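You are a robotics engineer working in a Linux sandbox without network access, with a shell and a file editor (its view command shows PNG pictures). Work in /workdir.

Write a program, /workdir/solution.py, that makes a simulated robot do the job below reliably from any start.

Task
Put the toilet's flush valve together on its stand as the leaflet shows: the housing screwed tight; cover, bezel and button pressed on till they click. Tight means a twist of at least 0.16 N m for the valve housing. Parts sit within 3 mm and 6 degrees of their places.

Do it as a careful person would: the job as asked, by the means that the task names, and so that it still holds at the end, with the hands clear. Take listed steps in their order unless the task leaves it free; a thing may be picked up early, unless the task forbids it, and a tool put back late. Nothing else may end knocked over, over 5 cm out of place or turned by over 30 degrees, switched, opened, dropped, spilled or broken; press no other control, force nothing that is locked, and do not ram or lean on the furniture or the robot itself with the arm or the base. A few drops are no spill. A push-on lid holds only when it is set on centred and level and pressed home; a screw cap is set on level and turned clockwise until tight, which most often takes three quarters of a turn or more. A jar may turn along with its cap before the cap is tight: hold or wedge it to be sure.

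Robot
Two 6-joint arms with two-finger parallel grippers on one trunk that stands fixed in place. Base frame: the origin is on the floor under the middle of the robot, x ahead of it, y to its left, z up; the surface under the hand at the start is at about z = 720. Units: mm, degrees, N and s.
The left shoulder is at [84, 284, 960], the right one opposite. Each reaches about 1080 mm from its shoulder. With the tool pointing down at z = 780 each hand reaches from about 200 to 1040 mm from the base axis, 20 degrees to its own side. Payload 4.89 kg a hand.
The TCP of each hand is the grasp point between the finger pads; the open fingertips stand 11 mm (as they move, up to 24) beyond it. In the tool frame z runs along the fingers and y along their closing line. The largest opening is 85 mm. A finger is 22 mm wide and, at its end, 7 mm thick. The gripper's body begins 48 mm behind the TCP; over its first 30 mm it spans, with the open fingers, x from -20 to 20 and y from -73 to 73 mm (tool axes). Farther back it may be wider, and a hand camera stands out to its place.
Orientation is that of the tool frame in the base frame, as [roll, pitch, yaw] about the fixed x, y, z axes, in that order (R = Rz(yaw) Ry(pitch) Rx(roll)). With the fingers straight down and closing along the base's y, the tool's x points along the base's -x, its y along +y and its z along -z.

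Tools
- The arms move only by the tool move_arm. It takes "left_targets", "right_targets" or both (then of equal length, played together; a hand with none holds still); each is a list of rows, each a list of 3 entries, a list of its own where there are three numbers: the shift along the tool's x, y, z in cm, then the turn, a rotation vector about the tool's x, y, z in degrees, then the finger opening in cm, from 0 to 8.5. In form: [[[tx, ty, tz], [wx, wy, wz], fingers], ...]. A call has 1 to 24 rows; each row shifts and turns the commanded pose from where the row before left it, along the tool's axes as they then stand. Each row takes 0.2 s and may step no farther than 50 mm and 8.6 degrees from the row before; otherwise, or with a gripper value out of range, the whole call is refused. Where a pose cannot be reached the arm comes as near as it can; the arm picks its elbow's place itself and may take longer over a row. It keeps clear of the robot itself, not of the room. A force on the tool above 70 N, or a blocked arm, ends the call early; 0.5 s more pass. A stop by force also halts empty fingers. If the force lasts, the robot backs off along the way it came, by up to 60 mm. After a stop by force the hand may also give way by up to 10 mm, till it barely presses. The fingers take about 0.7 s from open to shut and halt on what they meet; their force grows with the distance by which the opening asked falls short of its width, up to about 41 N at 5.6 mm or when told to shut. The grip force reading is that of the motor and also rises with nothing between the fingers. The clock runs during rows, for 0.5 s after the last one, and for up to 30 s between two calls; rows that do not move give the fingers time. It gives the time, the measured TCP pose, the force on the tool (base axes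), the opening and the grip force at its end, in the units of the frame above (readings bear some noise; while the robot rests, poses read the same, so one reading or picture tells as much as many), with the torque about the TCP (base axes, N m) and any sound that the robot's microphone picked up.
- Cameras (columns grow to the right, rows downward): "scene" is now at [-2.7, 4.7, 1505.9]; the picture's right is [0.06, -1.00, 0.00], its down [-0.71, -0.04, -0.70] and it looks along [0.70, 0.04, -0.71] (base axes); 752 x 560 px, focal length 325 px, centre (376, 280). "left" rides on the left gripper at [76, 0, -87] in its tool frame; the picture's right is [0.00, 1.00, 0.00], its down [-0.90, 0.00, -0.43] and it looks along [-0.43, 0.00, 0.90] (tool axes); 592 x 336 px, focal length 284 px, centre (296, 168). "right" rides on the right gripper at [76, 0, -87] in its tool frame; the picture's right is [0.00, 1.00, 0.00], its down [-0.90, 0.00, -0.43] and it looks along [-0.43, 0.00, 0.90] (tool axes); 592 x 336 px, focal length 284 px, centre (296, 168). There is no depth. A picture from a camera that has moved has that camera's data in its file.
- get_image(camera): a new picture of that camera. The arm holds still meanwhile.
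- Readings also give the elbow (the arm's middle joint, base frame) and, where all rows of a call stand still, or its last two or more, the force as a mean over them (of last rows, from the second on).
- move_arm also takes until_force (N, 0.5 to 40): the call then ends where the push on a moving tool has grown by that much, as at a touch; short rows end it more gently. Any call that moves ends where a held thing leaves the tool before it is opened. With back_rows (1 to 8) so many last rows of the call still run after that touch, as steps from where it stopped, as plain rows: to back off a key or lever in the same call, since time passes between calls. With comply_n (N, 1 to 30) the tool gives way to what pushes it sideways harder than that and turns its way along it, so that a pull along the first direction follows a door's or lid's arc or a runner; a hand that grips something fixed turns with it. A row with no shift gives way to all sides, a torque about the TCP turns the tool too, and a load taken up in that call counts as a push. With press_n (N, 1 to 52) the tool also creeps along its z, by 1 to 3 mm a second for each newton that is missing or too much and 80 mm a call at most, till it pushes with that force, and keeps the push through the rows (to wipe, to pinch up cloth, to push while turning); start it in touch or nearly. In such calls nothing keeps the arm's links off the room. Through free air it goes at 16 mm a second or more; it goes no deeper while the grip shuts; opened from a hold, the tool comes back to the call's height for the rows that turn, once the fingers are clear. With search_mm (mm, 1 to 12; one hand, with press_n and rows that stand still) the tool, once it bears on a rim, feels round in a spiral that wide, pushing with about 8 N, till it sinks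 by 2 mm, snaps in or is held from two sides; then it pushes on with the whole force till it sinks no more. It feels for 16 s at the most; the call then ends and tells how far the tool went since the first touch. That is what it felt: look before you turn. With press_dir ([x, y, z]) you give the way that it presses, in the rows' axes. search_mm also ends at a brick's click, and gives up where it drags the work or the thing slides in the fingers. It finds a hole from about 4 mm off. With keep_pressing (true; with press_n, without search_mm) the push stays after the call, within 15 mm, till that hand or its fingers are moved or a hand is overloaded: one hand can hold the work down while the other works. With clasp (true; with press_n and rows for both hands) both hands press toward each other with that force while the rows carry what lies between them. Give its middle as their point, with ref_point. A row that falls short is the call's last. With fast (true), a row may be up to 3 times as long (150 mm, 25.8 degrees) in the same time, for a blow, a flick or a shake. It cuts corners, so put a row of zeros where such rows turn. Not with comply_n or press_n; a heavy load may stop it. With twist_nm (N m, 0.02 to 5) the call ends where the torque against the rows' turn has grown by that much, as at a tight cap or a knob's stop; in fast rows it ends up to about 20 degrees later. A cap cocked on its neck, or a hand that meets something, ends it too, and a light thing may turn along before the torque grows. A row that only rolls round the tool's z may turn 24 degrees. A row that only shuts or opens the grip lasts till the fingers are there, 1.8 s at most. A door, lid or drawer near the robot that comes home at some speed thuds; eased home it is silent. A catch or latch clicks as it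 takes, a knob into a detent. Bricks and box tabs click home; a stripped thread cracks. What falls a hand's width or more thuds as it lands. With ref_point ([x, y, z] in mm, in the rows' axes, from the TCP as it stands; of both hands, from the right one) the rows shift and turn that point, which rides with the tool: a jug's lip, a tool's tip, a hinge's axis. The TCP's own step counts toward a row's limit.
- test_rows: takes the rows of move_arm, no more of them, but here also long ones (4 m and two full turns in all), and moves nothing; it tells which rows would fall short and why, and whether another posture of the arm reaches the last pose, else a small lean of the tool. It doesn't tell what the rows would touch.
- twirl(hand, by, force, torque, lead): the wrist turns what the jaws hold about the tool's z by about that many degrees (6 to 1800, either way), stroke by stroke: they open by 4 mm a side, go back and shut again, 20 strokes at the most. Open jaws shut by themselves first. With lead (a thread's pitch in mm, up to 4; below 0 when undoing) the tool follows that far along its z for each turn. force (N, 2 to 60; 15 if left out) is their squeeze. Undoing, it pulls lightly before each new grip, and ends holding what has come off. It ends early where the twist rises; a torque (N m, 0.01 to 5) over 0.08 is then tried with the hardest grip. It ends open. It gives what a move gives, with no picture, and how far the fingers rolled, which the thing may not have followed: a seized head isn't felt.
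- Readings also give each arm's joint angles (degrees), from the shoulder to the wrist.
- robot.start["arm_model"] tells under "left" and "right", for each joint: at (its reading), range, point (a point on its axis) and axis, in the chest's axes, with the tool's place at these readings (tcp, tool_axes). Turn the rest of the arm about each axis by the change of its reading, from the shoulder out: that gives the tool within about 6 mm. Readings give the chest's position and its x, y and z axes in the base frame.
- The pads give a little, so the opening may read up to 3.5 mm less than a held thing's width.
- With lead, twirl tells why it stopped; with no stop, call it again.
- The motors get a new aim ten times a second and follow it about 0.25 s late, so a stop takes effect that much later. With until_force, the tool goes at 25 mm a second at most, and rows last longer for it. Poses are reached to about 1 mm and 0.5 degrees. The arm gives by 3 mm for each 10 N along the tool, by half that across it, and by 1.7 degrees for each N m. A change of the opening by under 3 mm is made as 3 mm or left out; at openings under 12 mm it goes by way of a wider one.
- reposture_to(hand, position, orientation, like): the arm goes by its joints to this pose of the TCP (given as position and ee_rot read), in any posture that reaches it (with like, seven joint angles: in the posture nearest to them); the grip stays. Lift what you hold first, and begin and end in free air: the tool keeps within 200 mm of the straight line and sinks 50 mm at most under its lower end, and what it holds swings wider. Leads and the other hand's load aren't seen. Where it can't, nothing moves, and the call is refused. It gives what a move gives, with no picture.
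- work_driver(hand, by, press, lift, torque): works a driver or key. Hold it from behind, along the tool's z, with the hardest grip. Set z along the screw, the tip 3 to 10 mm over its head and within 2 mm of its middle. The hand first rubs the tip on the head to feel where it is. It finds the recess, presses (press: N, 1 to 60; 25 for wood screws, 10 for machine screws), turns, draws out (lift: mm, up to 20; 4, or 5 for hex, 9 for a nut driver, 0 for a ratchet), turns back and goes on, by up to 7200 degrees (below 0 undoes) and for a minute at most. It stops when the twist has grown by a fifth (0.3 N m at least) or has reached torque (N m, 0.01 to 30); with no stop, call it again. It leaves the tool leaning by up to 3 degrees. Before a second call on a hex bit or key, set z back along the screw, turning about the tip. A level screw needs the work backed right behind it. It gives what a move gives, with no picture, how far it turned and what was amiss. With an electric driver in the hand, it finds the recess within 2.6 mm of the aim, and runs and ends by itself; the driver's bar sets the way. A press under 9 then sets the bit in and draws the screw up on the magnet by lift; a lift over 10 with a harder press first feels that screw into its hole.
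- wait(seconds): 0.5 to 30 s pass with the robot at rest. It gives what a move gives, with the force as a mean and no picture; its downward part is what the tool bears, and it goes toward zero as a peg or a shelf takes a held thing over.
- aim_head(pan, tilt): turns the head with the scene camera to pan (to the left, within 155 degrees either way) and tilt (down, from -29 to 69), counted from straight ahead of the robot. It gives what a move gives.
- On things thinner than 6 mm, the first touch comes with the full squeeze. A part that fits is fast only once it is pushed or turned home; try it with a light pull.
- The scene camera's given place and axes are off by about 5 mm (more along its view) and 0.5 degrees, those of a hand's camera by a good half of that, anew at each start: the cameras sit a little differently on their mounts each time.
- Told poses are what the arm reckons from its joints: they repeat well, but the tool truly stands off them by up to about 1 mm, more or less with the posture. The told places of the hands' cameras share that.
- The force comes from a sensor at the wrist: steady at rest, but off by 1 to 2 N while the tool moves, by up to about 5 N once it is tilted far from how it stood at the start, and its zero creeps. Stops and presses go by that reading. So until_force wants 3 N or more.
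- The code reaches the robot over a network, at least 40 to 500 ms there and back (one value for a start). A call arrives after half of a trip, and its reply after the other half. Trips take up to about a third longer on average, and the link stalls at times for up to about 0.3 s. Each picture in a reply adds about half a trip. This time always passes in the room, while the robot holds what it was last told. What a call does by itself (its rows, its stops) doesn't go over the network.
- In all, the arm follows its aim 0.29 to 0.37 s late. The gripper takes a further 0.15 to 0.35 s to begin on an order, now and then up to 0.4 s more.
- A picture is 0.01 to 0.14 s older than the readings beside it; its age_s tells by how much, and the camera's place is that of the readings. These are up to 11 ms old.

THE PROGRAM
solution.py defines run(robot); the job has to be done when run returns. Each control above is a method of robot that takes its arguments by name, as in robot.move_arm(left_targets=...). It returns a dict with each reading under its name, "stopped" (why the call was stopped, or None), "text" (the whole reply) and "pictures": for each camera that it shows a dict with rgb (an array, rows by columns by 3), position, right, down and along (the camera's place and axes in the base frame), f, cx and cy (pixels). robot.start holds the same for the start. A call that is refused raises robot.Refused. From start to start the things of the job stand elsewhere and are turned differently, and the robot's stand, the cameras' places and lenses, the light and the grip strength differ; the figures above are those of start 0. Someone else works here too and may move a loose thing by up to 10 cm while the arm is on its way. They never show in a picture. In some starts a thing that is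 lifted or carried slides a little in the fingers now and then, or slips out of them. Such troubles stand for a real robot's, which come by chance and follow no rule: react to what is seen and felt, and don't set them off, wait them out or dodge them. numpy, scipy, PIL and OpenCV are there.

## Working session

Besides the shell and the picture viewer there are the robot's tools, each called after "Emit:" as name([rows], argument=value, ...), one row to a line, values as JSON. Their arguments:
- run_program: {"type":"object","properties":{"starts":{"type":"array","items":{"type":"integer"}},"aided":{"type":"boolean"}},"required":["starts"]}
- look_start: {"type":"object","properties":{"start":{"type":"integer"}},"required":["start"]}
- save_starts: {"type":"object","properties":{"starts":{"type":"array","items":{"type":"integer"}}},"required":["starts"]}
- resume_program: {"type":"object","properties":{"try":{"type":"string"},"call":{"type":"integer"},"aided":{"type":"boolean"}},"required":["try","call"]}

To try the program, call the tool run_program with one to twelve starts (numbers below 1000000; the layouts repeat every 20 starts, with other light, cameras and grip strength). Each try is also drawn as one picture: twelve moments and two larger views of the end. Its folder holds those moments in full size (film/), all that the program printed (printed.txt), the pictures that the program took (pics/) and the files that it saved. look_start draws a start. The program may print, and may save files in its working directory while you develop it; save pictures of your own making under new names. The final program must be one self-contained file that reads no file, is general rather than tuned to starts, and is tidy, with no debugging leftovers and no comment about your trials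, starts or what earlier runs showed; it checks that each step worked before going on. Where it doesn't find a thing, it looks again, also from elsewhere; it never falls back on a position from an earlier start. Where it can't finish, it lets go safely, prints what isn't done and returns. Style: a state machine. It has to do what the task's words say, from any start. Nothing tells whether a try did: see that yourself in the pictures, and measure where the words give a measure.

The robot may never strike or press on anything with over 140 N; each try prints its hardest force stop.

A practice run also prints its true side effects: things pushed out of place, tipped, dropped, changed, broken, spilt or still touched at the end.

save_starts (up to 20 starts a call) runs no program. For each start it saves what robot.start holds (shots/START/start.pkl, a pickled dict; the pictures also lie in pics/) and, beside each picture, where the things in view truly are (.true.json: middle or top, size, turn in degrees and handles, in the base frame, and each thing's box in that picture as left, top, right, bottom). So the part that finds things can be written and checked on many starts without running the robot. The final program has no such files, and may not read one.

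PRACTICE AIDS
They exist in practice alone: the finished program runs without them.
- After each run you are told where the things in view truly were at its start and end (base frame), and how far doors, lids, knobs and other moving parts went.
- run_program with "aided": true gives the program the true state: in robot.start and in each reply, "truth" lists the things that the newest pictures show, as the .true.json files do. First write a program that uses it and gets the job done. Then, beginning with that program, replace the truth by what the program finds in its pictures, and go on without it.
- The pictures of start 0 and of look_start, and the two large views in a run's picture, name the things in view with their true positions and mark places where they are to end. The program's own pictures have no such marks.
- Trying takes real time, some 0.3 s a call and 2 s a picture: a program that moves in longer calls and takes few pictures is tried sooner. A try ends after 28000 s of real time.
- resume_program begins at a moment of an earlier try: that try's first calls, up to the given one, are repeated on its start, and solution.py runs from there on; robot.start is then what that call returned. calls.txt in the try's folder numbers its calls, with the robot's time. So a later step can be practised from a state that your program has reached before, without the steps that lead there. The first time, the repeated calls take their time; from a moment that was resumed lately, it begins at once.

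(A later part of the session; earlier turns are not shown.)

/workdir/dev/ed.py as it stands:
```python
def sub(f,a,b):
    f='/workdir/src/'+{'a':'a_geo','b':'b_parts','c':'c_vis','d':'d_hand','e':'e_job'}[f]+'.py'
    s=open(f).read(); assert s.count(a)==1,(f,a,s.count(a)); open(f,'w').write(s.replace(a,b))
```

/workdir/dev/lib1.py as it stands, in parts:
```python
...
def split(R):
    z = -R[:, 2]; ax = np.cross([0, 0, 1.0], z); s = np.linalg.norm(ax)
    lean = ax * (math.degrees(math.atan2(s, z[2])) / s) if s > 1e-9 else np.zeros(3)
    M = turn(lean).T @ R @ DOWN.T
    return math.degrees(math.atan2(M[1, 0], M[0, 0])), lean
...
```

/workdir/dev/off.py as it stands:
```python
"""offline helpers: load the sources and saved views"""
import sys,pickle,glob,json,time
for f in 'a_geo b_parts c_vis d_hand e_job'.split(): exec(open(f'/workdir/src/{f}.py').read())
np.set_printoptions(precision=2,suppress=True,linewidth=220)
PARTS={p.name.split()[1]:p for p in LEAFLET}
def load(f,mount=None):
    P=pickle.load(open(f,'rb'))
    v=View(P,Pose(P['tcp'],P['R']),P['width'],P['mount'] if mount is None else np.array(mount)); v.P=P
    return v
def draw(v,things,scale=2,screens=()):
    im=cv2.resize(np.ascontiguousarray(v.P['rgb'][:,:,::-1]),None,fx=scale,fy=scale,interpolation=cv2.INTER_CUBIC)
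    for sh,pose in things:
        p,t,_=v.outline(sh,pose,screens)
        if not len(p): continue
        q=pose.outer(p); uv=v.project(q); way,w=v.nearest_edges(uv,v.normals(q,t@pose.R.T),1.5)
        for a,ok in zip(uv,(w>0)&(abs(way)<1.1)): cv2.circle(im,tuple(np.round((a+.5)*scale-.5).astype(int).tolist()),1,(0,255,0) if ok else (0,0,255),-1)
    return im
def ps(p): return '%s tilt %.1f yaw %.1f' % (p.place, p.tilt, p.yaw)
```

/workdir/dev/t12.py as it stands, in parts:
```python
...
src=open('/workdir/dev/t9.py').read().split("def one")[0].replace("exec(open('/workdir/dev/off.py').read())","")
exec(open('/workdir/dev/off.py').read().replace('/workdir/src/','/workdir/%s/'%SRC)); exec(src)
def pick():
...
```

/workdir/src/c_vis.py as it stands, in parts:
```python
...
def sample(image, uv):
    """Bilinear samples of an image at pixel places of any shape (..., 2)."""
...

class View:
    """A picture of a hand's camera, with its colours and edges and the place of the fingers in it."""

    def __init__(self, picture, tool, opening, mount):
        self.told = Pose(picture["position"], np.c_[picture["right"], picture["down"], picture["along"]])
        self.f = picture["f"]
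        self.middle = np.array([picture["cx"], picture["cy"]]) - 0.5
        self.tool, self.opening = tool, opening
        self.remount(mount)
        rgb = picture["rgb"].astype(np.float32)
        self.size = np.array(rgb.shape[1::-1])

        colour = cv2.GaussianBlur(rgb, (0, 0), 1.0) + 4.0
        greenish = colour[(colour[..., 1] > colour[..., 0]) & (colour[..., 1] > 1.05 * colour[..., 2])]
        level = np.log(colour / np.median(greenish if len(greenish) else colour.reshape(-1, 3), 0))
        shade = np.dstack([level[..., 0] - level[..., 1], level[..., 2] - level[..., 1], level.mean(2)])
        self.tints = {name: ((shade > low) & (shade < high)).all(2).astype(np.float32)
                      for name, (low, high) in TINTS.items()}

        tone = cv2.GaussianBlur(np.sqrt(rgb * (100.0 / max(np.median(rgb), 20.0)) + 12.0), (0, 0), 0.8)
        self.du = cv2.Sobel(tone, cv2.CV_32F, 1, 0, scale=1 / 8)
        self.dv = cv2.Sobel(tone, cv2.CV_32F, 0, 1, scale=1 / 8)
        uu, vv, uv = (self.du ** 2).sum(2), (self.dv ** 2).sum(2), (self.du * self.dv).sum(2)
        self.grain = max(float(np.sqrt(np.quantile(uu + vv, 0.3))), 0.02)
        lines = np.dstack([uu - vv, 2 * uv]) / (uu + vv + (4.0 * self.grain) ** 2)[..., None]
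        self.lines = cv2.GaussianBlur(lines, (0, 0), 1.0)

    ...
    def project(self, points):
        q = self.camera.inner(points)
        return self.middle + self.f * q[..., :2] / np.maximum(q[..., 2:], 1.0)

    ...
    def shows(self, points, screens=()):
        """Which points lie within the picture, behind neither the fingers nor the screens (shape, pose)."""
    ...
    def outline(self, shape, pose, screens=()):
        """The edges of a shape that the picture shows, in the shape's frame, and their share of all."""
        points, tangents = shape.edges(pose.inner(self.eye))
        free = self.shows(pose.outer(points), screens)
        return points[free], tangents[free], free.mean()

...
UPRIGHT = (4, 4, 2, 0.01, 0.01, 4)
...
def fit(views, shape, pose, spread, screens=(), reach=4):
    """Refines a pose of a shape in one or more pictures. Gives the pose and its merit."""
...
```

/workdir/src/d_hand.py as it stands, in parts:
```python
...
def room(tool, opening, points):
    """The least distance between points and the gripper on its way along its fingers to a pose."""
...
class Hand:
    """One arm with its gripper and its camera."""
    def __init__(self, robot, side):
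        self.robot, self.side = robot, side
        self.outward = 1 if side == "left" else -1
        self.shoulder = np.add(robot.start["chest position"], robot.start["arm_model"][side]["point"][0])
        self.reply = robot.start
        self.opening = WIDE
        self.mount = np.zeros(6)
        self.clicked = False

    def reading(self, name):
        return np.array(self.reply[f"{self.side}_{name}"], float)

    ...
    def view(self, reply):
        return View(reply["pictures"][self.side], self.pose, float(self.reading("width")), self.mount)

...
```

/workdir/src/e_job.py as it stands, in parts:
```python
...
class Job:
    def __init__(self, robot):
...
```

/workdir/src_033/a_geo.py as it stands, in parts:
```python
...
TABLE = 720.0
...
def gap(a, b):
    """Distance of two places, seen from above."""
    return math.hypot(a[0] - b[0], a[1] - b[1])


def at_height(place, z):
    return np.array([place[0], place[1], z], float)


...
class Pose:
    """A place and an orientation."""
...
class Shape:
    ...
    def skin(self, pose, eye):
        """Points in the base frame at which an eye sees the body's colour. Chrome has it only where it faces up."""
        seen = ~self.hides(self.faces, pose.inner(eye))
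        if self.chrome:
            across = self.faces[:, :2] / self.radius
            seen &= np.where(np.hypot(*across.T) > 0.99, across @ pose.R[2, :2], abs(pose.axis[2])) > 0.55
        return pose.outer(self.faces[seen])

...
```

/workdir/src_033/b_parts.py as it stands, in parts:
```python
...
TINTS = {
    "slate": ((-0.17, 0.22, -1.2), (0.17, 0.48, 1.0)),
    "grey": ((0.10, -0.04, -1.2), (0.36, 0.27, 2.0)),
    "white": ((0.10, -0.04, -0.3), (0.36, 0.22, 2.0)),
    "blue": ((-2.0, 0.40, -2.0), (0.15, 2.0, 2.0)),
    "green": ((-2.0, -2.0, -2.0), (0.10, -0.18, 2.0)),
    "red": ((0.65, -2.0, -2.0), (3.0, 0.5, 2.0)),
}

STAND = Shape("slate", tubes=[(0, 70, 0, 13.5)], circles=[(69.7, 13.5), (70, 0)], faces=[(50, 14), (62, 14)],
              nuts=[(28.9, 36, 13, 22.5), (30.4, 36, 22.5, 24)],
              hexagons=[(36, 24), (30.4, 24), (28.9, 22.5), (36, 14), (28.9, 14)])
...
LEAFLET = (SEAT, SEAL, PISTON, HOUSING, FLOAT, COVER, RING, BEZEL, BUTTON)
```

View /workdir/pics/m.jpg

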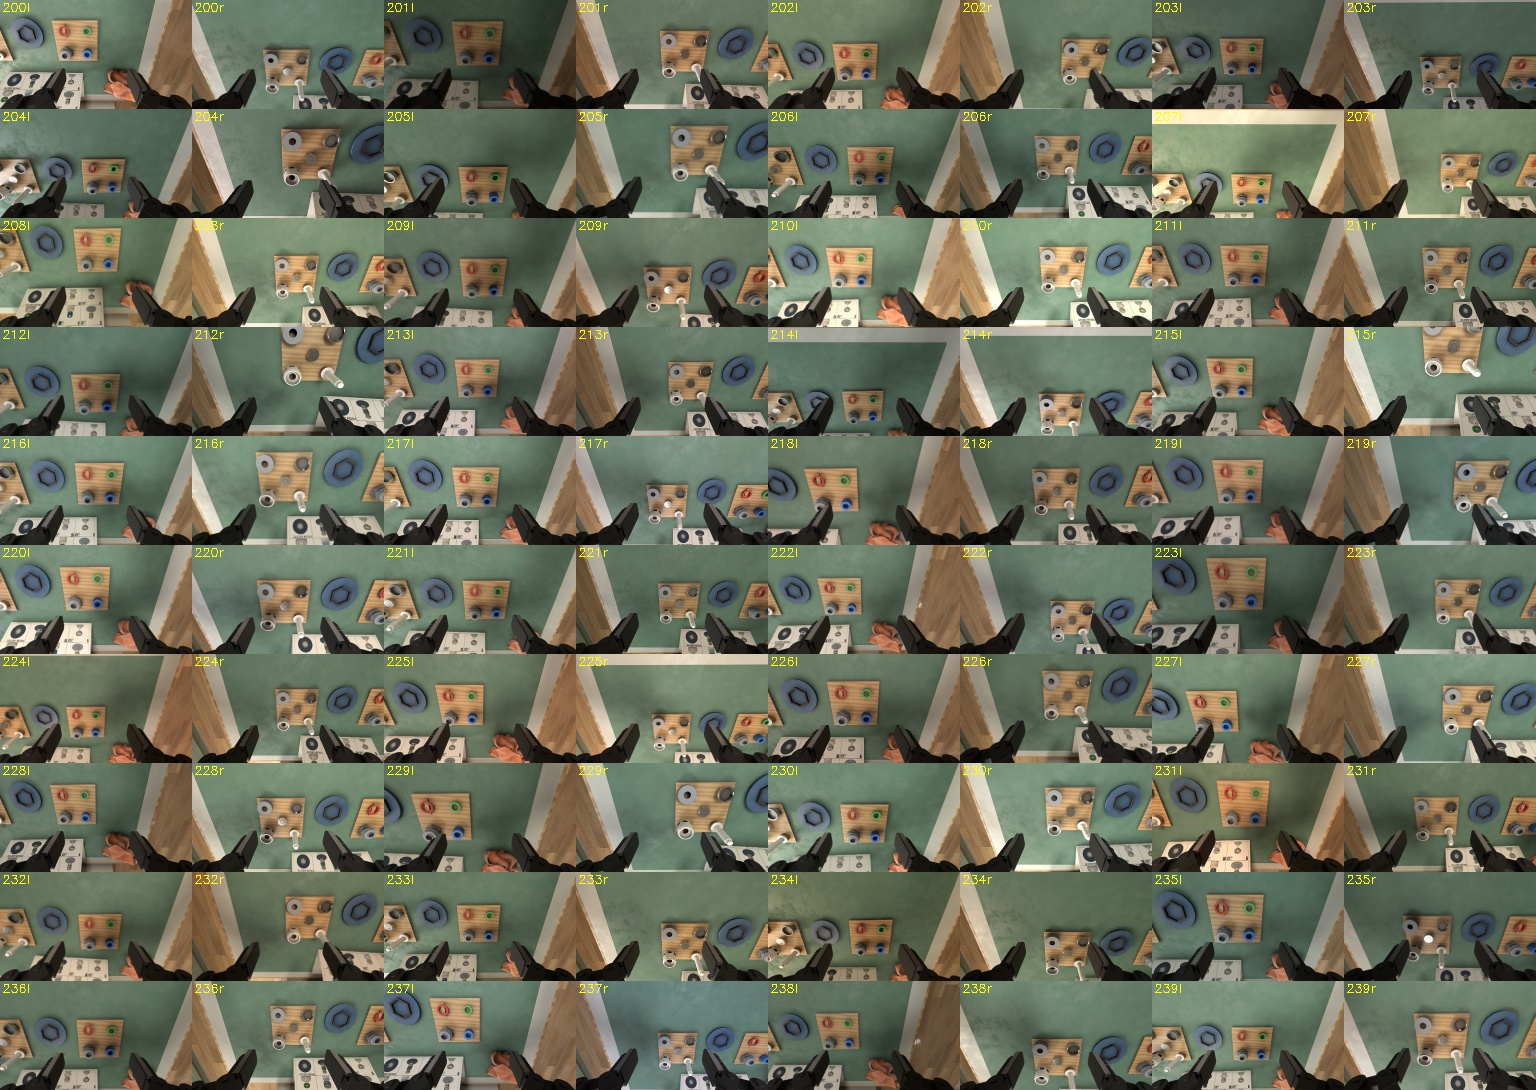

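Emit:
save_starts(starts=[240,241,242,243,244,245,246,247,248,249,250,251,252,253,254,255,256,257,258,259])

```text
shots/240: start.pkl, pics/000_scene.true.json, pics/000_right.true.json, pics/000_left.true.json
shots/241: start.pkl, pics/000_scene.true.json, pics/000_right.true.json, pics/000_left.true.json
shots/242: start.pkl, pics/000_scene.true.json, pics/000_right.true.json, pics/000_left.true.json
shots/243: start.pkl, pics/000_scene.true.json, pics/000_right.true.json, pics/000_left.true.json
shots/244: start.pkl, pics/000_scene.true.json, pics/000_right.true.json, pics/000_left.true.json
shots/245: start.pkl, pics/000_scene.true.json, pics/000_right.true.json, pics/000_left.true.json
shots/246: start.pkl, pics/000_scene.true.json, pics/000_right.true.json, pics/000_left.true.json
shots/247: start.pkl, pics/000_scene.true.json, pics/000_right.true.json, pics/000_left.true.json
shots/248: start.pkl, pics/000_scene.true.json, pics/000_right.true.json, pics/000_left.true.json
shots/249: start.pkl, pics/000_scene.true.json, pics/000_right.true.json, pics/000_left.true.json
shots/250: start.pkl, pics/000_scene.true.json, pics/000_right.true.json, pics/000_left.true.json
shots/251: start.pkl, pics/000_scene.true.json, pics/000_right.true.json, pics/000_left.true.json
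shots/252: start.pkl, pics/000_scene.true.json, pics/000_right.true.json, pics/000_left.true.json
shots/253: start.pkl, pics/000_scene.true.json, pics/000_right.true.json, pics/000_left.true.json
shots/254: start.pkl, pics/000_scene.true.json, pics/000_right.true.json, pics/000_left.true.json
shots/255: start.pkl, pics/000_scene.true.json, pics/000_right.true.json, pics/000_left.true.json
shots/256: start.pkl, pics/000_scene.true.json, pics/000_right.true.json, pics/000_left.true.json
shots/257: start.pkl, pics/000_scene.true.json, pics/000_right.true.json, pics/000_left.true.json
shots/258: start.pkl, pics/000_scene.true.json, pics/000_right.true.json, pics/000_left.true.json
shots/259: start.pkl, pics/000_scene.true.json, pics/000_right.true.json, pics/000_left.true.json
```

Emit:
save_starts(starts=[260,261,262,263,264,265,266,267,268,269,270,271,272,273,274,275,276,277,278,279])

```text
shots/260: start.pkl, pics/000_scene.true.json, pics/000_right.true.json, pics/000_left.true.json
shots/261: start.pkl, pics/000_scene.true.json, pics/000_right.true.json, pics/000_left.true.json
shots/262: start.pkl, pics/000_scene.true.json, pics/000_right.true.json, pics/000_left.true.json
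shots/263: start.pkl, pics/000_scene.true.json, pics/000_right.true.json, pics/000_left.true.json
shots/264: start.pkl, pics/000_scene.true.json, pics/000_right.true.json, pics/000_left.true.json
shots/265: start.pkl, pics/000_scene.true.json, pics/000_right.true.json, pics/000_left.true.json
shots/266: start.pkl, pics/000_scene.true.json, pics/000_right.true.json, pics/000_left.true.json
shots/267: start.pkl, pics/000_scene.true.json, pics/000_right.true.json, pics/000_left.true.json
shots/268: start.pkl, pics/000_scene.true.json, pics/000_right.true.json, pics/000_left.true.json
shots/269: start.pkl, pics/000_scene.true.json, pics/000_right.true.json, pics/000_left.true.json
shots/270: start.pkl, pics/000_scene.true.json, pics/000_right.true.json, pics/000_left.true.json
shots/271: start.pkl, pics/000_scene.true.json, pics/000_right.true.json, pics/000_left.true.json
shots/272: start.pkl, pics/000_scene.true.json, pics/000_right.true.json, pics/000_left.true.json
shots/273: start.pkl, pics/000_scene.true.json, pics/000_right.true.json, pics/000_left.true.json
shots/274: start.pkl, pics/000_scene.true.json, pics/000_right.true.json, pics/000_left.true.json
shots/275: start.pkl, pics/000_scene.true.json, pics/000_right.true.json, pics/000_left.true.json
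shots/276: start.pkl, pics/000_scene.true.json, pics/000_right.true.json, pics/000_left.true.json
shots/277: start.pkl, pics/000_scene.true.json, pics/000_right.true.json, pics/000_left.true.json
shots/278: start.pkl, pics/000_scene.true.json, pics/000_right.true.json, pics/000_left.true.json
shots/279: start.pkl, pics/000_scene.true.json, pics/000_right.true.json, pics/000_left.true.json
```

Emit:
save_starts(starts=[280,281,282,283,284,285,286,287,288,289,290,291,292,293,294,295,296,297,298,299])

```text
shots/280: start.pkl, pics/000_scene.true.json, pics/000_right.true.json, pics/000_left.true.json
shots/281: start.pkl, pics/000_scene.true.json, pics/000_right.true.json, pics/000_left.true.json
shots/282: start.pkl, pics/000_scene.true.json, pics/000_right.true.json, pics/000_left.true.json
shots/283: start.pkl, pics/000_scene.true.json, pics/000_right.true.json, pics/000_left.true.json
shots/284: start.pkl, pics/000_scene.true.json, pics/000_right.true.json, pics/000_left.true.json
shots/285: start.pkl, pics/000_scene.true.json, pics/000_right.true.json, pics/000_left.true.json
shots/286: start.pkl, pics/000_scene.true.json, pics/000_right.true.json, pics/000_left.true.json
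shots/287: start.pkl, pics/000_scene.true.json, pics/000_right.true.json, pics/000_left.true.json
shots/288: start.pkl, pics/000_scene.true.json, pics/000_right.true.json, pics/000_left.true.json
shots/289: start.pkl, pics/000_scene.true.json, pics/000_right.true.json, pics/000_left.true.json
shots/290: start.pkl, pics/000_scene.true.json, pics/000_right.true.json, pics/000_left.true.json
shots/291: start.pkl, pics/000_scene.true.json, pics/000_right.true.json, pics/000_left.true.json
shots/292: start.pkl, pics/000_scene.true.json, pics/000_right.true.json, pics/000_left.true.json
shots/293: start.pkl, pics/000_scene.true.json, pics/000_right.true.json, pics/000_left.true.json
shots/294: start.pkl, pics/000_scene.true.json, pics/000_right.true.json, pics/000_left.true.json
shots/295: start.pkl, pics/000_scene.true.json, pics/000_right.true.json, pics/000_left.true.json
shots/296: start.pkl, pics/000_scene.true.json, pics/000_right.true.json, pics/000_left.true.json
shots/297: start.pkl, pics/000_scene.true.json, pics/000_right.true.json, pics/000_left.true.json
shots/298: start.pkl, pics/000_scene.true.json, pics/000_right.true.json, pics/000_left.true.json
shots/299: start.pkl, pics/000_scene.true.json, pics/000_right.true.json, pics/000_left.true.json
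```

Emit:
save_starts(starts=[300,301,302,303,304,305,306,307,308,309,310,311,312,313,314,315,316,317,318,319])

```text
shots/300: start.pkl, pics/000_scene.true.json, pics/000_right.true.json, pics/000_left.true.json
shots/301: start.pkl, pics/000_scene.true.json, pics/000_right.true.json, pics/000_left.true.json
shots/302: start.pkl, pics/000_scene.true.json, pics/000_right.true.json, pics/000_left.true.json
shots/303: start.pkl, pics/000_scene.true.json, pics/000_right.true.json, pics/000_left.true.json
shots/304: start.pkl, pics/000_scene.true.json, pics/000_right.true.json, pics/000_left.true.json
shots/305: start.pkl, pics/000_scene.true.json, pics/000_right.true.json, pics/000_left.true.json
shots/306: start.pkl, pics/000_scene.true.json, pics/000_right.true.json, pics/000_left.true.json
shots/307: start.pkl, pics/000_scene.true.json, pics/000_right.true.json, pics/000_left.true.json
shots/308: start.pkl, pics/000_scene.true.json, pics/000_right.true.json, pics/000_left.true.json
shots/309: start.pkl, pics/000_scene.true.json, pics/000_right.true.json, pics/000_left.true.json
shots/310: start.pkl, pics/000_scene.true.json, pics/000_right.true.json, pics/000_left.true.json
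shots/311: start.pkl, pics/000_scene.true.json, pics/000_right.true.json, pics/000_left.true.json
shots/312: start.pkl, pics/000_scene.true.json, pics/000_right.true.json, pics/000_left.true.json
shots/313: start.pkl, pics/000_scene.true.json, pics/000_right.true.json, pics/000_left.true.json
shots/314: start.pkl, pics/000_scene.true.json, pics/000_right.true.json, pics/000_left.true.json
shots/315: start.pkl, pics/000_scene.true.json, pics/000_right.true.json, pics/000_left.true.json
shots/316: start.pkl, pics/000_scene.true.json, pics/000_right.true.json, pics/000_left.true.json
shots/317: start.pkl, pics/000_scene.true.json, pics/000_right.true.json, pics/000_left.true.json
shots/318: start.pkl, pics/000_scene.true.json, pics/000_right.true.json, pics/000_left.true.json
shots/319: start.pkl, pics/000_scene.true.json, pics/000_right.true.json, pics/000_left.true.json
```

Emit:
save_starts(starts=[320,321,322,323,324,325,326,327,328,329,330,331,332,333,334,335,336,337,338,339])

```text
shots/320: start.pkl, pics/000_scene.true.json, pics/000_right.true.json, pics/000_left.true.json
shots/321: start.pkl, pics/000_scene.true.json, pics/000_right.true.json, pics/000_left.true.json
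shots/322: start.pkl, pics/000_scene.true.json, pics/000_right.true.json, pics/000_left.true.json
shots/323: start.pkl, pics/000_scene.true.json, pics/000_right.true.json, pics/000_left.true.json
shots/324: start.pkl, pics/000_scene.true.json, pics/000_right.true.json, pics/000_left.true.json
shots/325: start.pkl, pics/000_scene.true.json, pics/000_right.true.json, pics/000_left.true.json
shots/326: start.pkl, pics/000_scene.true.json, pics/000_right.true.json, pics/000_left.true.json
shots/327: start.pkl, pics/000_scene.true.json, pics/000_right.true.json, pics/000_left.true.json
shots/328: start.pkl, pics/000_scene.true.json, pics/000_right.true.json, pics/000_left.true.json
shots/329: start.pkl, pics/000_scene.true.json, pics/000_right.true.json, pics/000_left.true.json
shots/330: start.pkl, pics/000_scene.true.json, pics/000_right.true.json, pics/000_left.true.json
shots/331: start.pkl, pics/000_scene.true.json, pics/000_right.true.json, pics/000_left.true.json
shots/332: start.pkl, pics/000_scene.true.json, pics/000_right.true.json, pics/000_left.true.json
shots/333: start.pkl, pics/000_scene.true.json, pics/000_right.true.json, pics/000_left.true.json
shots/334: start.pkl, pics/000_scene.true.json, pics/000_right.true.json, pics/000_left.true.json
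shots/335: start.pkl, pics/000_scene.true.json, pics/000_right.true.json, pics/000_left.true.json
shots/336: start.pkl, pics/000_scene.true.json, pics/000_right.true.json, pics/000_left.true.json
shots/337: start.pkl, pics/000_scene.true.json, pics/000_right.true.json, pics/000_left.true.json
shots/338: start.pkl, pics/000_scene.true.json, pics/000_right.true.json, pics/000_left.true.json
shots/339: start.pkl, pics/000_scene.true.json, pics/000_right.true.json, pics/000_left.true.json
```

Emit:
save_starts(starts=[340,341,342,343,344,345,346,347,348,349,350,351,352,353,354,355,356,357,358,62])

```text
shots/340: start.pkl, pics/000_scene.true.json, pics/000_right.true.json, pics/000_left.true.json
shots/341: start.pkl, pics/000_scene.true.json, pics/000_right.true.json, pics/000_left.true.json
shots/342: start.pkl, pics/000_scene.true.json, pics/000_right.true.json, pics/000_left.true.json
shots/343: start.pkl, pics/000_scene.true.json, pics/000_right.true.json, pics/000_left.true.json
shots/344: start.pkl, pics/000_scene.true.json, pics/000_right.true.json, pics/000_left.true.json
shots/345: start.pkl, pics/000_scene.true.json, pics/000_right.true.json, pics/000_left.true.json
shots/346: start.pkl, pics/000_scene.true.json, pics/000_right.true.json, pics/000_left.true.json
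shots/347: start.pkl, pics/000_scene.true.json, pics/000_right.true.json, pics/000_left.true.json
shots/348: start.pkl, pics/000_scene.true.json, pics/000_right.true.json, pics/000_left.true.json
shots/349: start.pkl, pics/000_scene.true.json, pics/000_right.true.json, pics/000_left.true.json
shots/350: start.pkl, pics/000_scene.true.json, pics/000_right.true.json, pics/000_left.true.json
shots/351: start.pkl, pics/000_scene.true.json, pics/000_right.true.json, pics/000_left.true.json
shots/352: start.pkl, pics/000_scene.true.json, pics/000_right.true.json, pics/000_left.true.json
shots/353: start.pkl, pics/000_scene.true.json, pics/000_right.true.json, pics/000_left.true.json
shots/354: start.pkl, pics/000_scene.true.json, pics/000_right.true.json, pics/000_left.true.json
shots/355: start.pkl, pics/000_scene.true.json, pics/000_right.true.json, pics/000_left.true.json
shots/356: start.pkl, pics/000_scene.true.json, pics/000_right.true.json, pics/000_left.true.json
shots/357: start.pkl, pics/000_scene.true.json, pics/000_right.true.json, pics/000_left.true.json
shots/358: start.pkl, pics/000_scene.true.json, pics/000_right.true.json, pics/000_left.true.json
shots/62: start.pkl, pics/000_scene.true.json, pics/000_right.true.json, pics/000_left.true.json
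```

```bash
cd /workdir; export OMP_NUM_THREADS=1 OPENBLAS_NUM_THREADS=1; cat > dev/cams.py <<'E'
exec(open('/workdir/dev/off.py').read())
import os
def truth(k):
    T={}
    for f in glob.glob(f'/workdir/shots/{k}/pics/*.true.json'):
        d=json.load(open(f)); d=d if isinstance(d,list) else d.get('things',d)
        for t in d:
            if isinstance(t,dict): T[t['name']]=np.array(t.get('middle') or t.get('centre') or t.get('top') or (0,0,0),float)
    return T
def startview(k,side):
    s=pickle.load(open(f'/workdir/shots/{k}/start.pkl','rb'))
    class R: start=s
    return Hand(R,side).view(s), s['pictures'][side]['rgb']
KS=sorted(int(k) for k in os.listdir('/workdir/shots'))
if __name__=='__main__':
    out=[]
    for k in KS:
        st=truth(k)['valve stand']
        for side in ('left','right'):
            v,rgb=startview(k,side)
            g=np.array([(x,y,720) for x in np.arange(-220,-90,10)+st[0] for y in np.arange(-350,350,10)+st[1] if x>440 and abs(y)<480]); g=g[v.shows(g)]
            if len(g)<20: print('few',k,side); continue
            c=np.median(sample(rgb.astype(np.float32),v.project(g)),0)+4
            e=np.hypot(v.du,v.dv).sum(2)
            out.append((k,side[0],np.log(c[0]/c[1]),np.log(c[2]/c[1]),c.mean(),v.grain,(rgb>=253).any(2).mean(),np.quantile(e,0.995)))
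    pickle.dump(out,open('/workdir/dev/cams.pkl','wb'))
    for i,n in ((2,'r/g'),(3,'b/g'),(4,'bright'),(5,'grain'),(6,'clipped'),(7,'edge')):
        o=sorted(out,key=lambda r:r[i]); print(n,'median %.2f'%o[len(o)//2][i],'| low',' '.join('%d%s %.2f'%(r[0],r[1],r[i]) for r in o[:7]),'| high',' '.join('%d%s %.2f'%(r[0],r[1],r[i]) for r in o[-9:]))
    print(len(out),'greenish fails',[(r[0],r[1]) for r in out if r[2]>-0.01 or r[3]>-0.055])
E
python3 dev/cams.py
```

```text
few 1 left
few 8 right
few 11 left
few 15 right
few 16 left
few 208 left
few 212 right
few 215 right
few 223 left
few 229 right
few 237 left
few 243 left
few 246 right
few 252 right
few 253 right
few 255 left
few 255 right
few 261 right
few 263 left
few 266 right
few 269 right
few 272 right
few 286 left
few 292 left
few 295 right
few 296 right
few 304 right
few 306 right
few 308 right
few 317 right
few 321 left
few 321 right
few 324 right
few 331 right
few 332 right
few 335 left
few 335 right
few 336 left
few 336 right
few 341 left
few 357 left
r/g median -0.18 | low 272l -0.29 284l -0.29 325l -0.28 340r -0.27 277r -0.27 285l -0.25 303r -0.25 | high 242l -0.10 356l -0.09 249r -0.09 17r -0.09 250l -0.07 231l -0.06 270r -0.05 19l -0.03 62l 0.31
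b/g median -0.18 | low 62l -0.52 267r -0.30 270r -0.29 19l -0.29 231l -0.28 343l -0.27 234l -0.27 | high 307l -0.11 327r -0.11 282l -0.11 272l -0.10 284l -0.10 219r -0.09 298r -0.09 271l -0.08 237r -0.05
bright median 115.79 | low 297r 40.08 201l 68.06 203r 87.45 248l 88.90 344r 88.97 203l 88.99 331l 91.07 | high 283l 148.66 265r 152.23 210r 152.39 275r 152.47 307r 155.23 309r 155.58 307l 155.69 278r 162.08 265l 166.99
grain median 0.05 | low 353r 0.03 289r 0.03 225r 0.03 18r 0.03 265r 0.03 208r 0.03 247l 0.03 | high 315r 0.09 299r 0.09 13l 0.09 5l 0.09 297l 0.09 356l 0.09 250l 0.09 201l 0.14 297r 0.15
clipped median 0.00 | low 0r 0.00 1r 0.00 2l 0.00 6l 0.00 7l 0.00 11r 0.00 12r 0.00 | high 231l 0.04 210l 0.04 278r 0.05 265l 0.05 265r 0.06 316r 0.06 210r 0.07 207l 0.07 62l 0.10
edge median 5.38 | low 212l 3.88 311r 4.02 354r 4.11 242l 4.18 264l 4.23 320r 4.25 302r 4.26 | high 236r 6.53 7r 6.58 211r 6.64 324l 6.71 315r 6.72 352r 6.74 331l 6.90 231l 7.03 355r 7.45
319 greenish fails [(62, 'l'), (237, 'r')]
```

```bash
cd /workdir; python3 - <<'E'
import pickle,numpy as np,cv2
ims=[]
for k,side in ((297,'right'),(201,'left'),(237,'right'),(62,'left'),(207,'left'),(265,'left'),(231,'left'),(212,'left'),(311,'right')):
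    s=pickle.load(open(f'/workdir/shots/{k}/start.pkl','rb'))
    im=cv2.resize(np.ascontiguousarray(s['pictures'][side]['rgb'][:,:,::-1]),None,fx=.85,fy=.85,interpolation=cv2.INTER_AREA)
    cv2.putText(im,f'{k}{side[0]}',(2,11),0,0.4,(0,255,255)); ims.append(im)
cv2.imwrite('/workdir/pics/m.jpg',np.vstack([np.hstack(ims[i:i+3]) for i in range(0,len(ims),3)]))
E
```

```text
(no output)
```

View /workdir/pics/m.jpg

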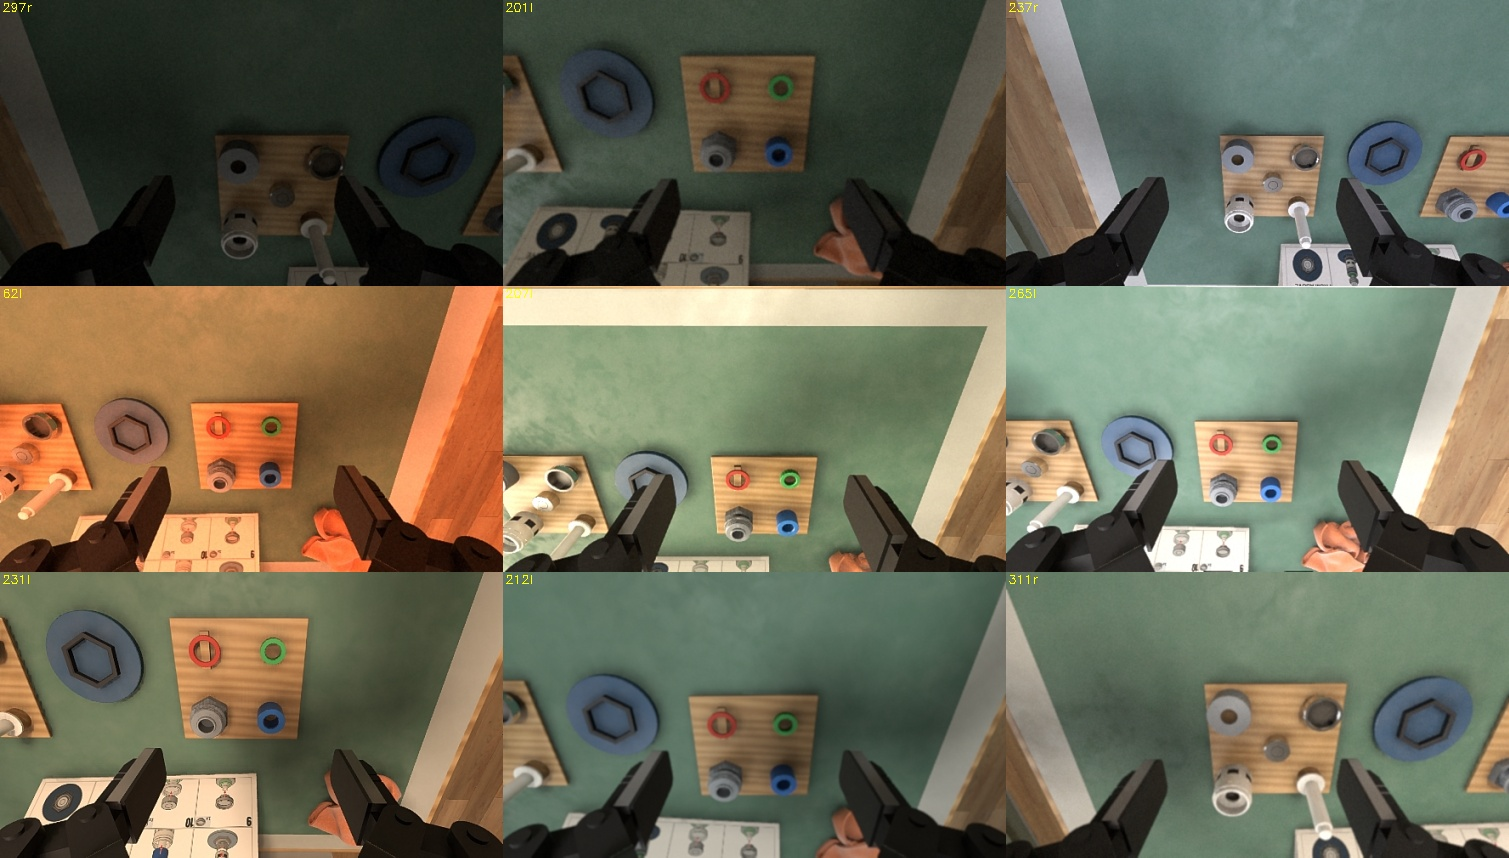

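```bash
cd /workdir; export OMP_NUM_THREADS=1 OPENBLAS_NUM_THREADS=1; cp -r src src_037; cat > /tmp/e.py <<'E'
exec(open('/workdir/dev/ed.py').read())
sub('c','''class View:
''','''def shades(rgb):
    """Log red/green, log blue/green and log brightness of a picture."""
    level = np.log(cv2.GaussianBlur(rgb.astype(np.float32), (0, 0), 1.0) + 4.0)
    return np.dstack([level[..., ::2] - level[..., 1:2], level.mean(2)])


def mat_shade(rgb):
    """The shade in which a camera shows the mat, from a picture in which the mat takes the most room."""
    shade = shades(rgb)[::8, ::8].reshape(-1, 3)
    alike = (np.abs(shade[:, None, :2] - shade[::8, :2]) < 0.07).all(2)
    return np.median(shade[alike[:, alike.sum(0).argmax()]], 0)


def tint_masks(rgb, mat):
    """Where a picture shows each of the tints, given about how its camera shows the mat."""
    shade = shades(rgb)
    on_mat = (np.abs(shade[..., :2] - mat[:2]) < 0.12).all(2)
    shade -= np.median(shade[on_mat], 0) if on_mat.mean() > 0.02 else mat
    hue, burnt = shade[..., :2], rgb > 248
    np.maximum(hue, NEUTRAL, out=hue, where=burnt[..., ::2])
    np.minimum(hue, NEUTRAL, out=hue, where=burnt[..., 1:2])
    return {name: ((shade > low) & (shade < high)).all(2).astype(np.float32) for name, (low, high) in TINTS.items()}


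class View:
''')
sub('c','def __init__(self, picture, tool, opening, mount):','def __init__(self, picture, tool, opening, mount, mat):')
sub('c','''        self.size = np.array(rgb.shape[1::-1])

        colour = cv2.GaussianBlur(rgb, (0, 0), 1.0) + 4.0
        greenish = colour[(colour[..., 1] > colour[..., 0]) & (colour[..., 1] > 1.05 * colour[..., 2])]
        level = np.log(colour / np.median(greenish if len(greenish) else colour.reshape(-1, 3), 0))
        shade = np.dstack([level[..., 0] - level[..., 1], level[..., 2] - level[..., 1], level.mean(2)])
        self.tints = {name: ((shade > low) & (shade < high)).all(2).astype(np.float32)
                      for name, (low, high) in TINTS.items()}

''','''        self.size = np.array(rgb.shape[1::-1])
        self.tints = tint_masks(rgb, mat)

''')
sub('b','''    "red": ((0.65, -2.0, -2.0), (3.0, 0.5, 2.0)),
}
''','''    "red": ((0.65, -2.0, -2.0), (3.0, 0.5, 2.0)),
}
NEUTRAL = (0.22, 0.10)      # the hue of white, toward which overexposed channels are read
''')
sub('d','''        self.mount = np.zeros(6)
''','''        self.mount = np.zeros(6)
        self.mat = mat_shade(robot.start["pictures"][side]["rgb"])
''')
sub('d','float(self.reading("width")), self.mount)','float(self.reading("width")), self.mount, self.mat)')
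E
python3 /tmp/e.py; cat > dev/t14.py <<'E'
exec(open('/workdir/dev/cams.py').read().split("if __name__")[0])
ref={(r[0],r[1]):r for r in pickle.load(open('/workdir/dev/cams.pkl','rb'))}
out=[]; t=time.time()
for k in KS:
    s=pickle.load(open(f'/workdir/shots/{k}/start.pkl','rb'))
    for side in ('left','right'):
        rgb=s['pictures'][side]['rgb']; m=mat_shade(rgb); sh=shades(rgb)[::8,::8].reshape(-1,3)
        alike=(np.abs(sh[:,None,:2]-sh[::8,:2])<0.07).all(2).mean(0); far=(np.abs(sh[::8,:2]-m[:2])>0.15).any(1)
        r=ref.get((k,side[0]))
        out.append((alike.max()/alike[far].max(),alike.max(),k,side[0],m,r and np.array(r[2:4])))
print(time.time()-t)
for o in sorted(out,key=lambda o:o[0])[:8]: print('%.2f %.2f'%o[:2],*o[2:])
print('err'); 
for o in sorted([o for o in out if o[5] is not None],key=lambda o:-np.abs(o[4][:2]-o[5]).max())[:5]: print('%.2f %.2f'%o[:2],*o[2:])
E
python3 dev/t14.py
```

```text
30.21297574043274
1.07 0.33 341 l [-0.17 -0.21  4.46] None
1.23 0.38 246 r [-0.22 -0.13  4.61] None
1.24 0.34 335 r [-0.19 -0.19  4.68] None
1.38 0.34 255 l [-0.16 -0.25  4.41] None
1.38 0.36 11 l [-0.14 -0.23  4.81] None
1.43 0.38 335 l [-0.14 -0.2   4.62] None
1.46 0.39 281 l [-0.19 -0.17  4.66] [-0.18 -0.17]
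1.47 0.41 261 r [-0.18 -0.21  4.57] None
err
2.41 0.48 305 r [-0.15 -0.18  4.65] [-0.12 -0.2 ]
4.07 0.62 259 l [-0.17 -0.15  4.86] [-0.15 -0.13]
3.45 0.56 276 l [-0.18 -0.2   4.89] [-0.16 -0.18]
4.64 0.61 316 l [-0.18 -0.23  4.84] [-0.16 -0.21]
3.82 0.62 234 r [-0.15 -0.24  4.61] [-0.17 -0.24]
```

```bash
cd /workdir; export OMP_NUM_THREADS=1 OPENBLAS_NUM_THREADS=1; cat > /tmp/e.py <<'E'
exec(open('/workdir/dev/ed.py').read())
sub('c','''    """The shade in which a camera shows the mat, from a picture in which the mat takes the most room."""
    shade = shades(rgb)[::8, ::8].reshape(-1, 3)
    alike = (np.abs(shade[:, None, :2] - shade[::8, :2]) < 0.07).all(2)
    return np.median(shade[alike[:, alike.sum(0).argmax()]], 0)
''','''    """The shade of the mat in a picture of the bench: whatever the colour cast, it is common and the least red."""
    shade = shades(rgb)[::16, ::16].reshape(-1, 3)
    alike = (np.abs(shade[:, None, :2] - shade[:, :2]) < 0.07).all(2)
    return np.median(shade[alike[np.argmax(alike.sum(1) * np.exp(-4 * shade[:, 0]))]], 0)
''')
E
python3 /tmp/e.py; sed -i 's/\[::8,::8\]/[::16,::16]/; s/sh\[::8,:2\]/sh[:,:2]/g; s/\.all(2)\.mean(0); far/.all(2).mean(0)*np.exp(-4*(sh[:,0]-m[0])); far/' dev/t14.py; python3 dev/t14.py
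cat > dev/t15.py <<'E'
import sys
SRC=sys.argv[1]
exec(open('/workdir/dev/off.py').read().replace('/workdir/src/','/workdir/%s/'%SRC))
exec(open('/workdir/dev/cams.py').read().split("if __name__")[0].split('\n',1)[1])
out={}
for k in KS:
    T=truth(k)
    for side in ('left','right'):
        v,rgb=startview(k,side)
        for name,sh,z in [('valve stand',STAND,TABLE)]+[(p.name,p.shape,p.stored) for p in LEAFLET]:
            if name not in T: continue
            pose=Pose(at_height(T[name],z))
            if gap(pose.place,v.eye)>330 or v.outline(sh,pose)[2]<0.9: continue
            p,m=fit([v],sh,pose,UPRIGHT); skin=sh.skin(p,v.eye); skin=skin[v.shows(skin)]
            out[k,side[0],name]=(m,sample(v.tints[sh.tint],v.project(skin)).mean())
pickle.dump(out,open('/tmp/%s.pkl'%SRC,'wb'))
E
python3 dev/t15.py src & python3 dev/t15.py src_037; wait; cat > dev/t16.py <<'E'
import pickle,numpy as np
a,b=[pickle.load(open('/tmp/%s.pkl'%s,'rb')) for s in ('src_037','src')]
for n in sorted({k[2] for k in a}):
    ks=[k for k in a if k[2]==n]
    print('%-14s n%d'%(n,len(ks)),'merit old/new q05 %.2f %.2f'%tuple(np.quantile([d[k][0] for k in ks],.05) for d in (a,b)),'colour q05 %.2f %.2f'%tuple(np.quantile([d[k][1] for k in ks],.05) for d in (a,b)),'| worst',' '.join('%d%s %.2f/%.2f c%.2f'%(k[0],k[1],a[k][0],b[k][0],b[k][1]) for k in sorted(ks,key=lambda k:b[k][0])[:4]))
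for k in a:
    if k[:2] in ((62,'l'),(237,'r'),(297,'r'),(201,'l')): print(k,np.round(a[k],2),np.round(b[k],2))
E
python3 dev/t16.py
```

```text
17.658820629119873
3.04 0.37 11 l [-0.14 -0.23  4.77] None
3.09 0.42 246 r [-0.22 -0.13  4.61] None
3.47 0.39 335 r [-0.19 -0.19  4.68] None
3.54 0.44 261 r [-0.18 -0.21  4.57] None
3.69 0.44 253 r [-0.23 -0.15  4.5 ] None
3.75 0.46 296 r [-0.17 -0.17  4.58] None
3.81 0.48 321 r [-0.19 -0.15  4.59] None
3.86 0.33 341 l [-0.17 -0.21  4.46] None
err
6.82 0.52 305 r [-0.15 -0.18  4.64] [-0.12 -0.2 ]
10.27 0.67 259 l [-0.17 -0.15  4.85] [-0.15 -0.13]
8.87 0.63 276 l [-0.18 -0.2   4.89] [-0.16 -0.18]
14.02 0.65 316 l [-0.18 -0.23  4.84] [-0.16 -0.21]
5.61 0.51 251 l [-0.18 -0.22  4.81] [-0.17 -0.2 ]
button bezel   n174 merit old/new q05 0.48 0.48 colour q05 0.72 0.71 | worst 297r 0.26/0.29 c0.34 276r 0.31/0.31 c0.79 300r 0.40/0.40 c0.74 294r 0.41/0.41 c0.79
flush button   n177 merit old/new q05 0.65 0.65 colour q05 1.00 1.00 | worst 266r 0.26/0.26 c0.79 252r 0.30/0.30 c0.75 264r 0.36/0.36 c1.00 320r 0.37/0.37 c0.78
rubber seal    n180 merit old/new q05 0.41 0.41 colour q05 0.59 0.57 | worst 315l 0.24/0.24 c0.33 208l 0.26/0.26 c0.34 351l 0.31/0.31 c0.33 325l 0.37/0.37 c0.60
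spacer ring    n180 merit old/new q05 0.41 0.42 colour q05 0.56 0.61 | worst 351l 0.22/0.25 c0.49 255l 0.26/0.28 c0.40 295l 0.31/0.31 c0.46 325l 0.32/0.32 c0.52
valve cover    n172 merit old/new q05 0.86 0.86 colour q05 0.94 0.94 | worst 227r 0.23/0.23 c0.84 320r 0.23/0.23 c0.80 266r 0.24/0.24 c0.88 354r 0.77/0.77 c0.98
valve float    n151 merit old/new q05 0.74 0.74 colour q05 0.78 0.78 | worst 318l 0.29/0.29 c0.58 312l 0.45/0.45 c0.71 244l 0.70/0.70 c0.87 232l 0.70/0.70 c0.81
valve housing  n140 merit old/new q05 0.49 0.49 colour q05 0.74 0.73 | worst 297r 0.27/0.27 c0.66 266r 0.37/0.37 c0.75 320r 0.37/0.37 c0.69 226r 0.46/0.46 c0.81
valve piston   n96 merit old/new q05 0.73 0.73 colour q05 0.97 0.98 | worst 266r 0.21/0.21 c0.81 341r 0.52/0.52 c0.88 332r 0.52/0.52 c0.96 241r 0.71/0.71 c1.00
valve seat     n134 merit old/new q05 0.52 0.60 colour q05 1.00 1.00 | worst 315l 0.30/0.30 c0.78 318l 0.30/0.30 c0.79 312l 0.34/0.34 c1.00 251l 0.34/0.34 c1.00
valve stand    n208 merit old/new q05 0.48 0.48 colour q05 0.91 0.91 | worst 201r 0.39/0.39 c1.00 266r 0.40/0.40 c0.97 289l 0.44/0.44 c0.85 324l 0.44/0.44 c0.89
(62, 'l', 'valve stand') [0. 0.] [0.89 1.  ]
(62, 'l', 'valve seat') [0. 0.] [0.75 1.  ]
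(62, 'l', 'rubber seal') [0.91 1.  ] [0.91 1.  ]
(62, 'l', 'valve float') [0.51 0.28] [0.91 0.79]
(62, 'l', 'spacer ring') [0.01 0.01] [0.98 0.91]
(201, 'l', 'valve stand') [0.72 1.  ] [0.72 1.  ]
(201, 'l', 'valve seat') [0.59 1.  ] [0.59 1.  ]
(201, 'l', 'rubber seal') [0.9 1. ] [0.9 1. ]
(201, 'l', 'valve float') [0.72 0.86] [0.72 0.83]
(201, 'l', 'spacer ring') [0.84 0.94] [0.84 0.94]
(237, 'r', 'valve cover') [0.97 0.99] [0.97 0.99]
(237, 'r', 'button bezel') [0.67 0.88] [0.67 0.88]
(237, 'r', 'flush button') [0.83 1.  ] [0.83 1.  ]
(297, 'r', 'valve stand') [0.76 1.  ] [0.76 1.  ]
(297, 'r', 'valve housing') [0.27 0.67] [0.27 0.66]
(297, 'r', 'valve cover') [0.85 0.91] [0.85 0.92]
(297, 'r', 'button bezel') [0.26 0.31] [0.29 0.34]
(297, 'r', 'flush button') [0.74 0.89] [0.74 0.96]
```

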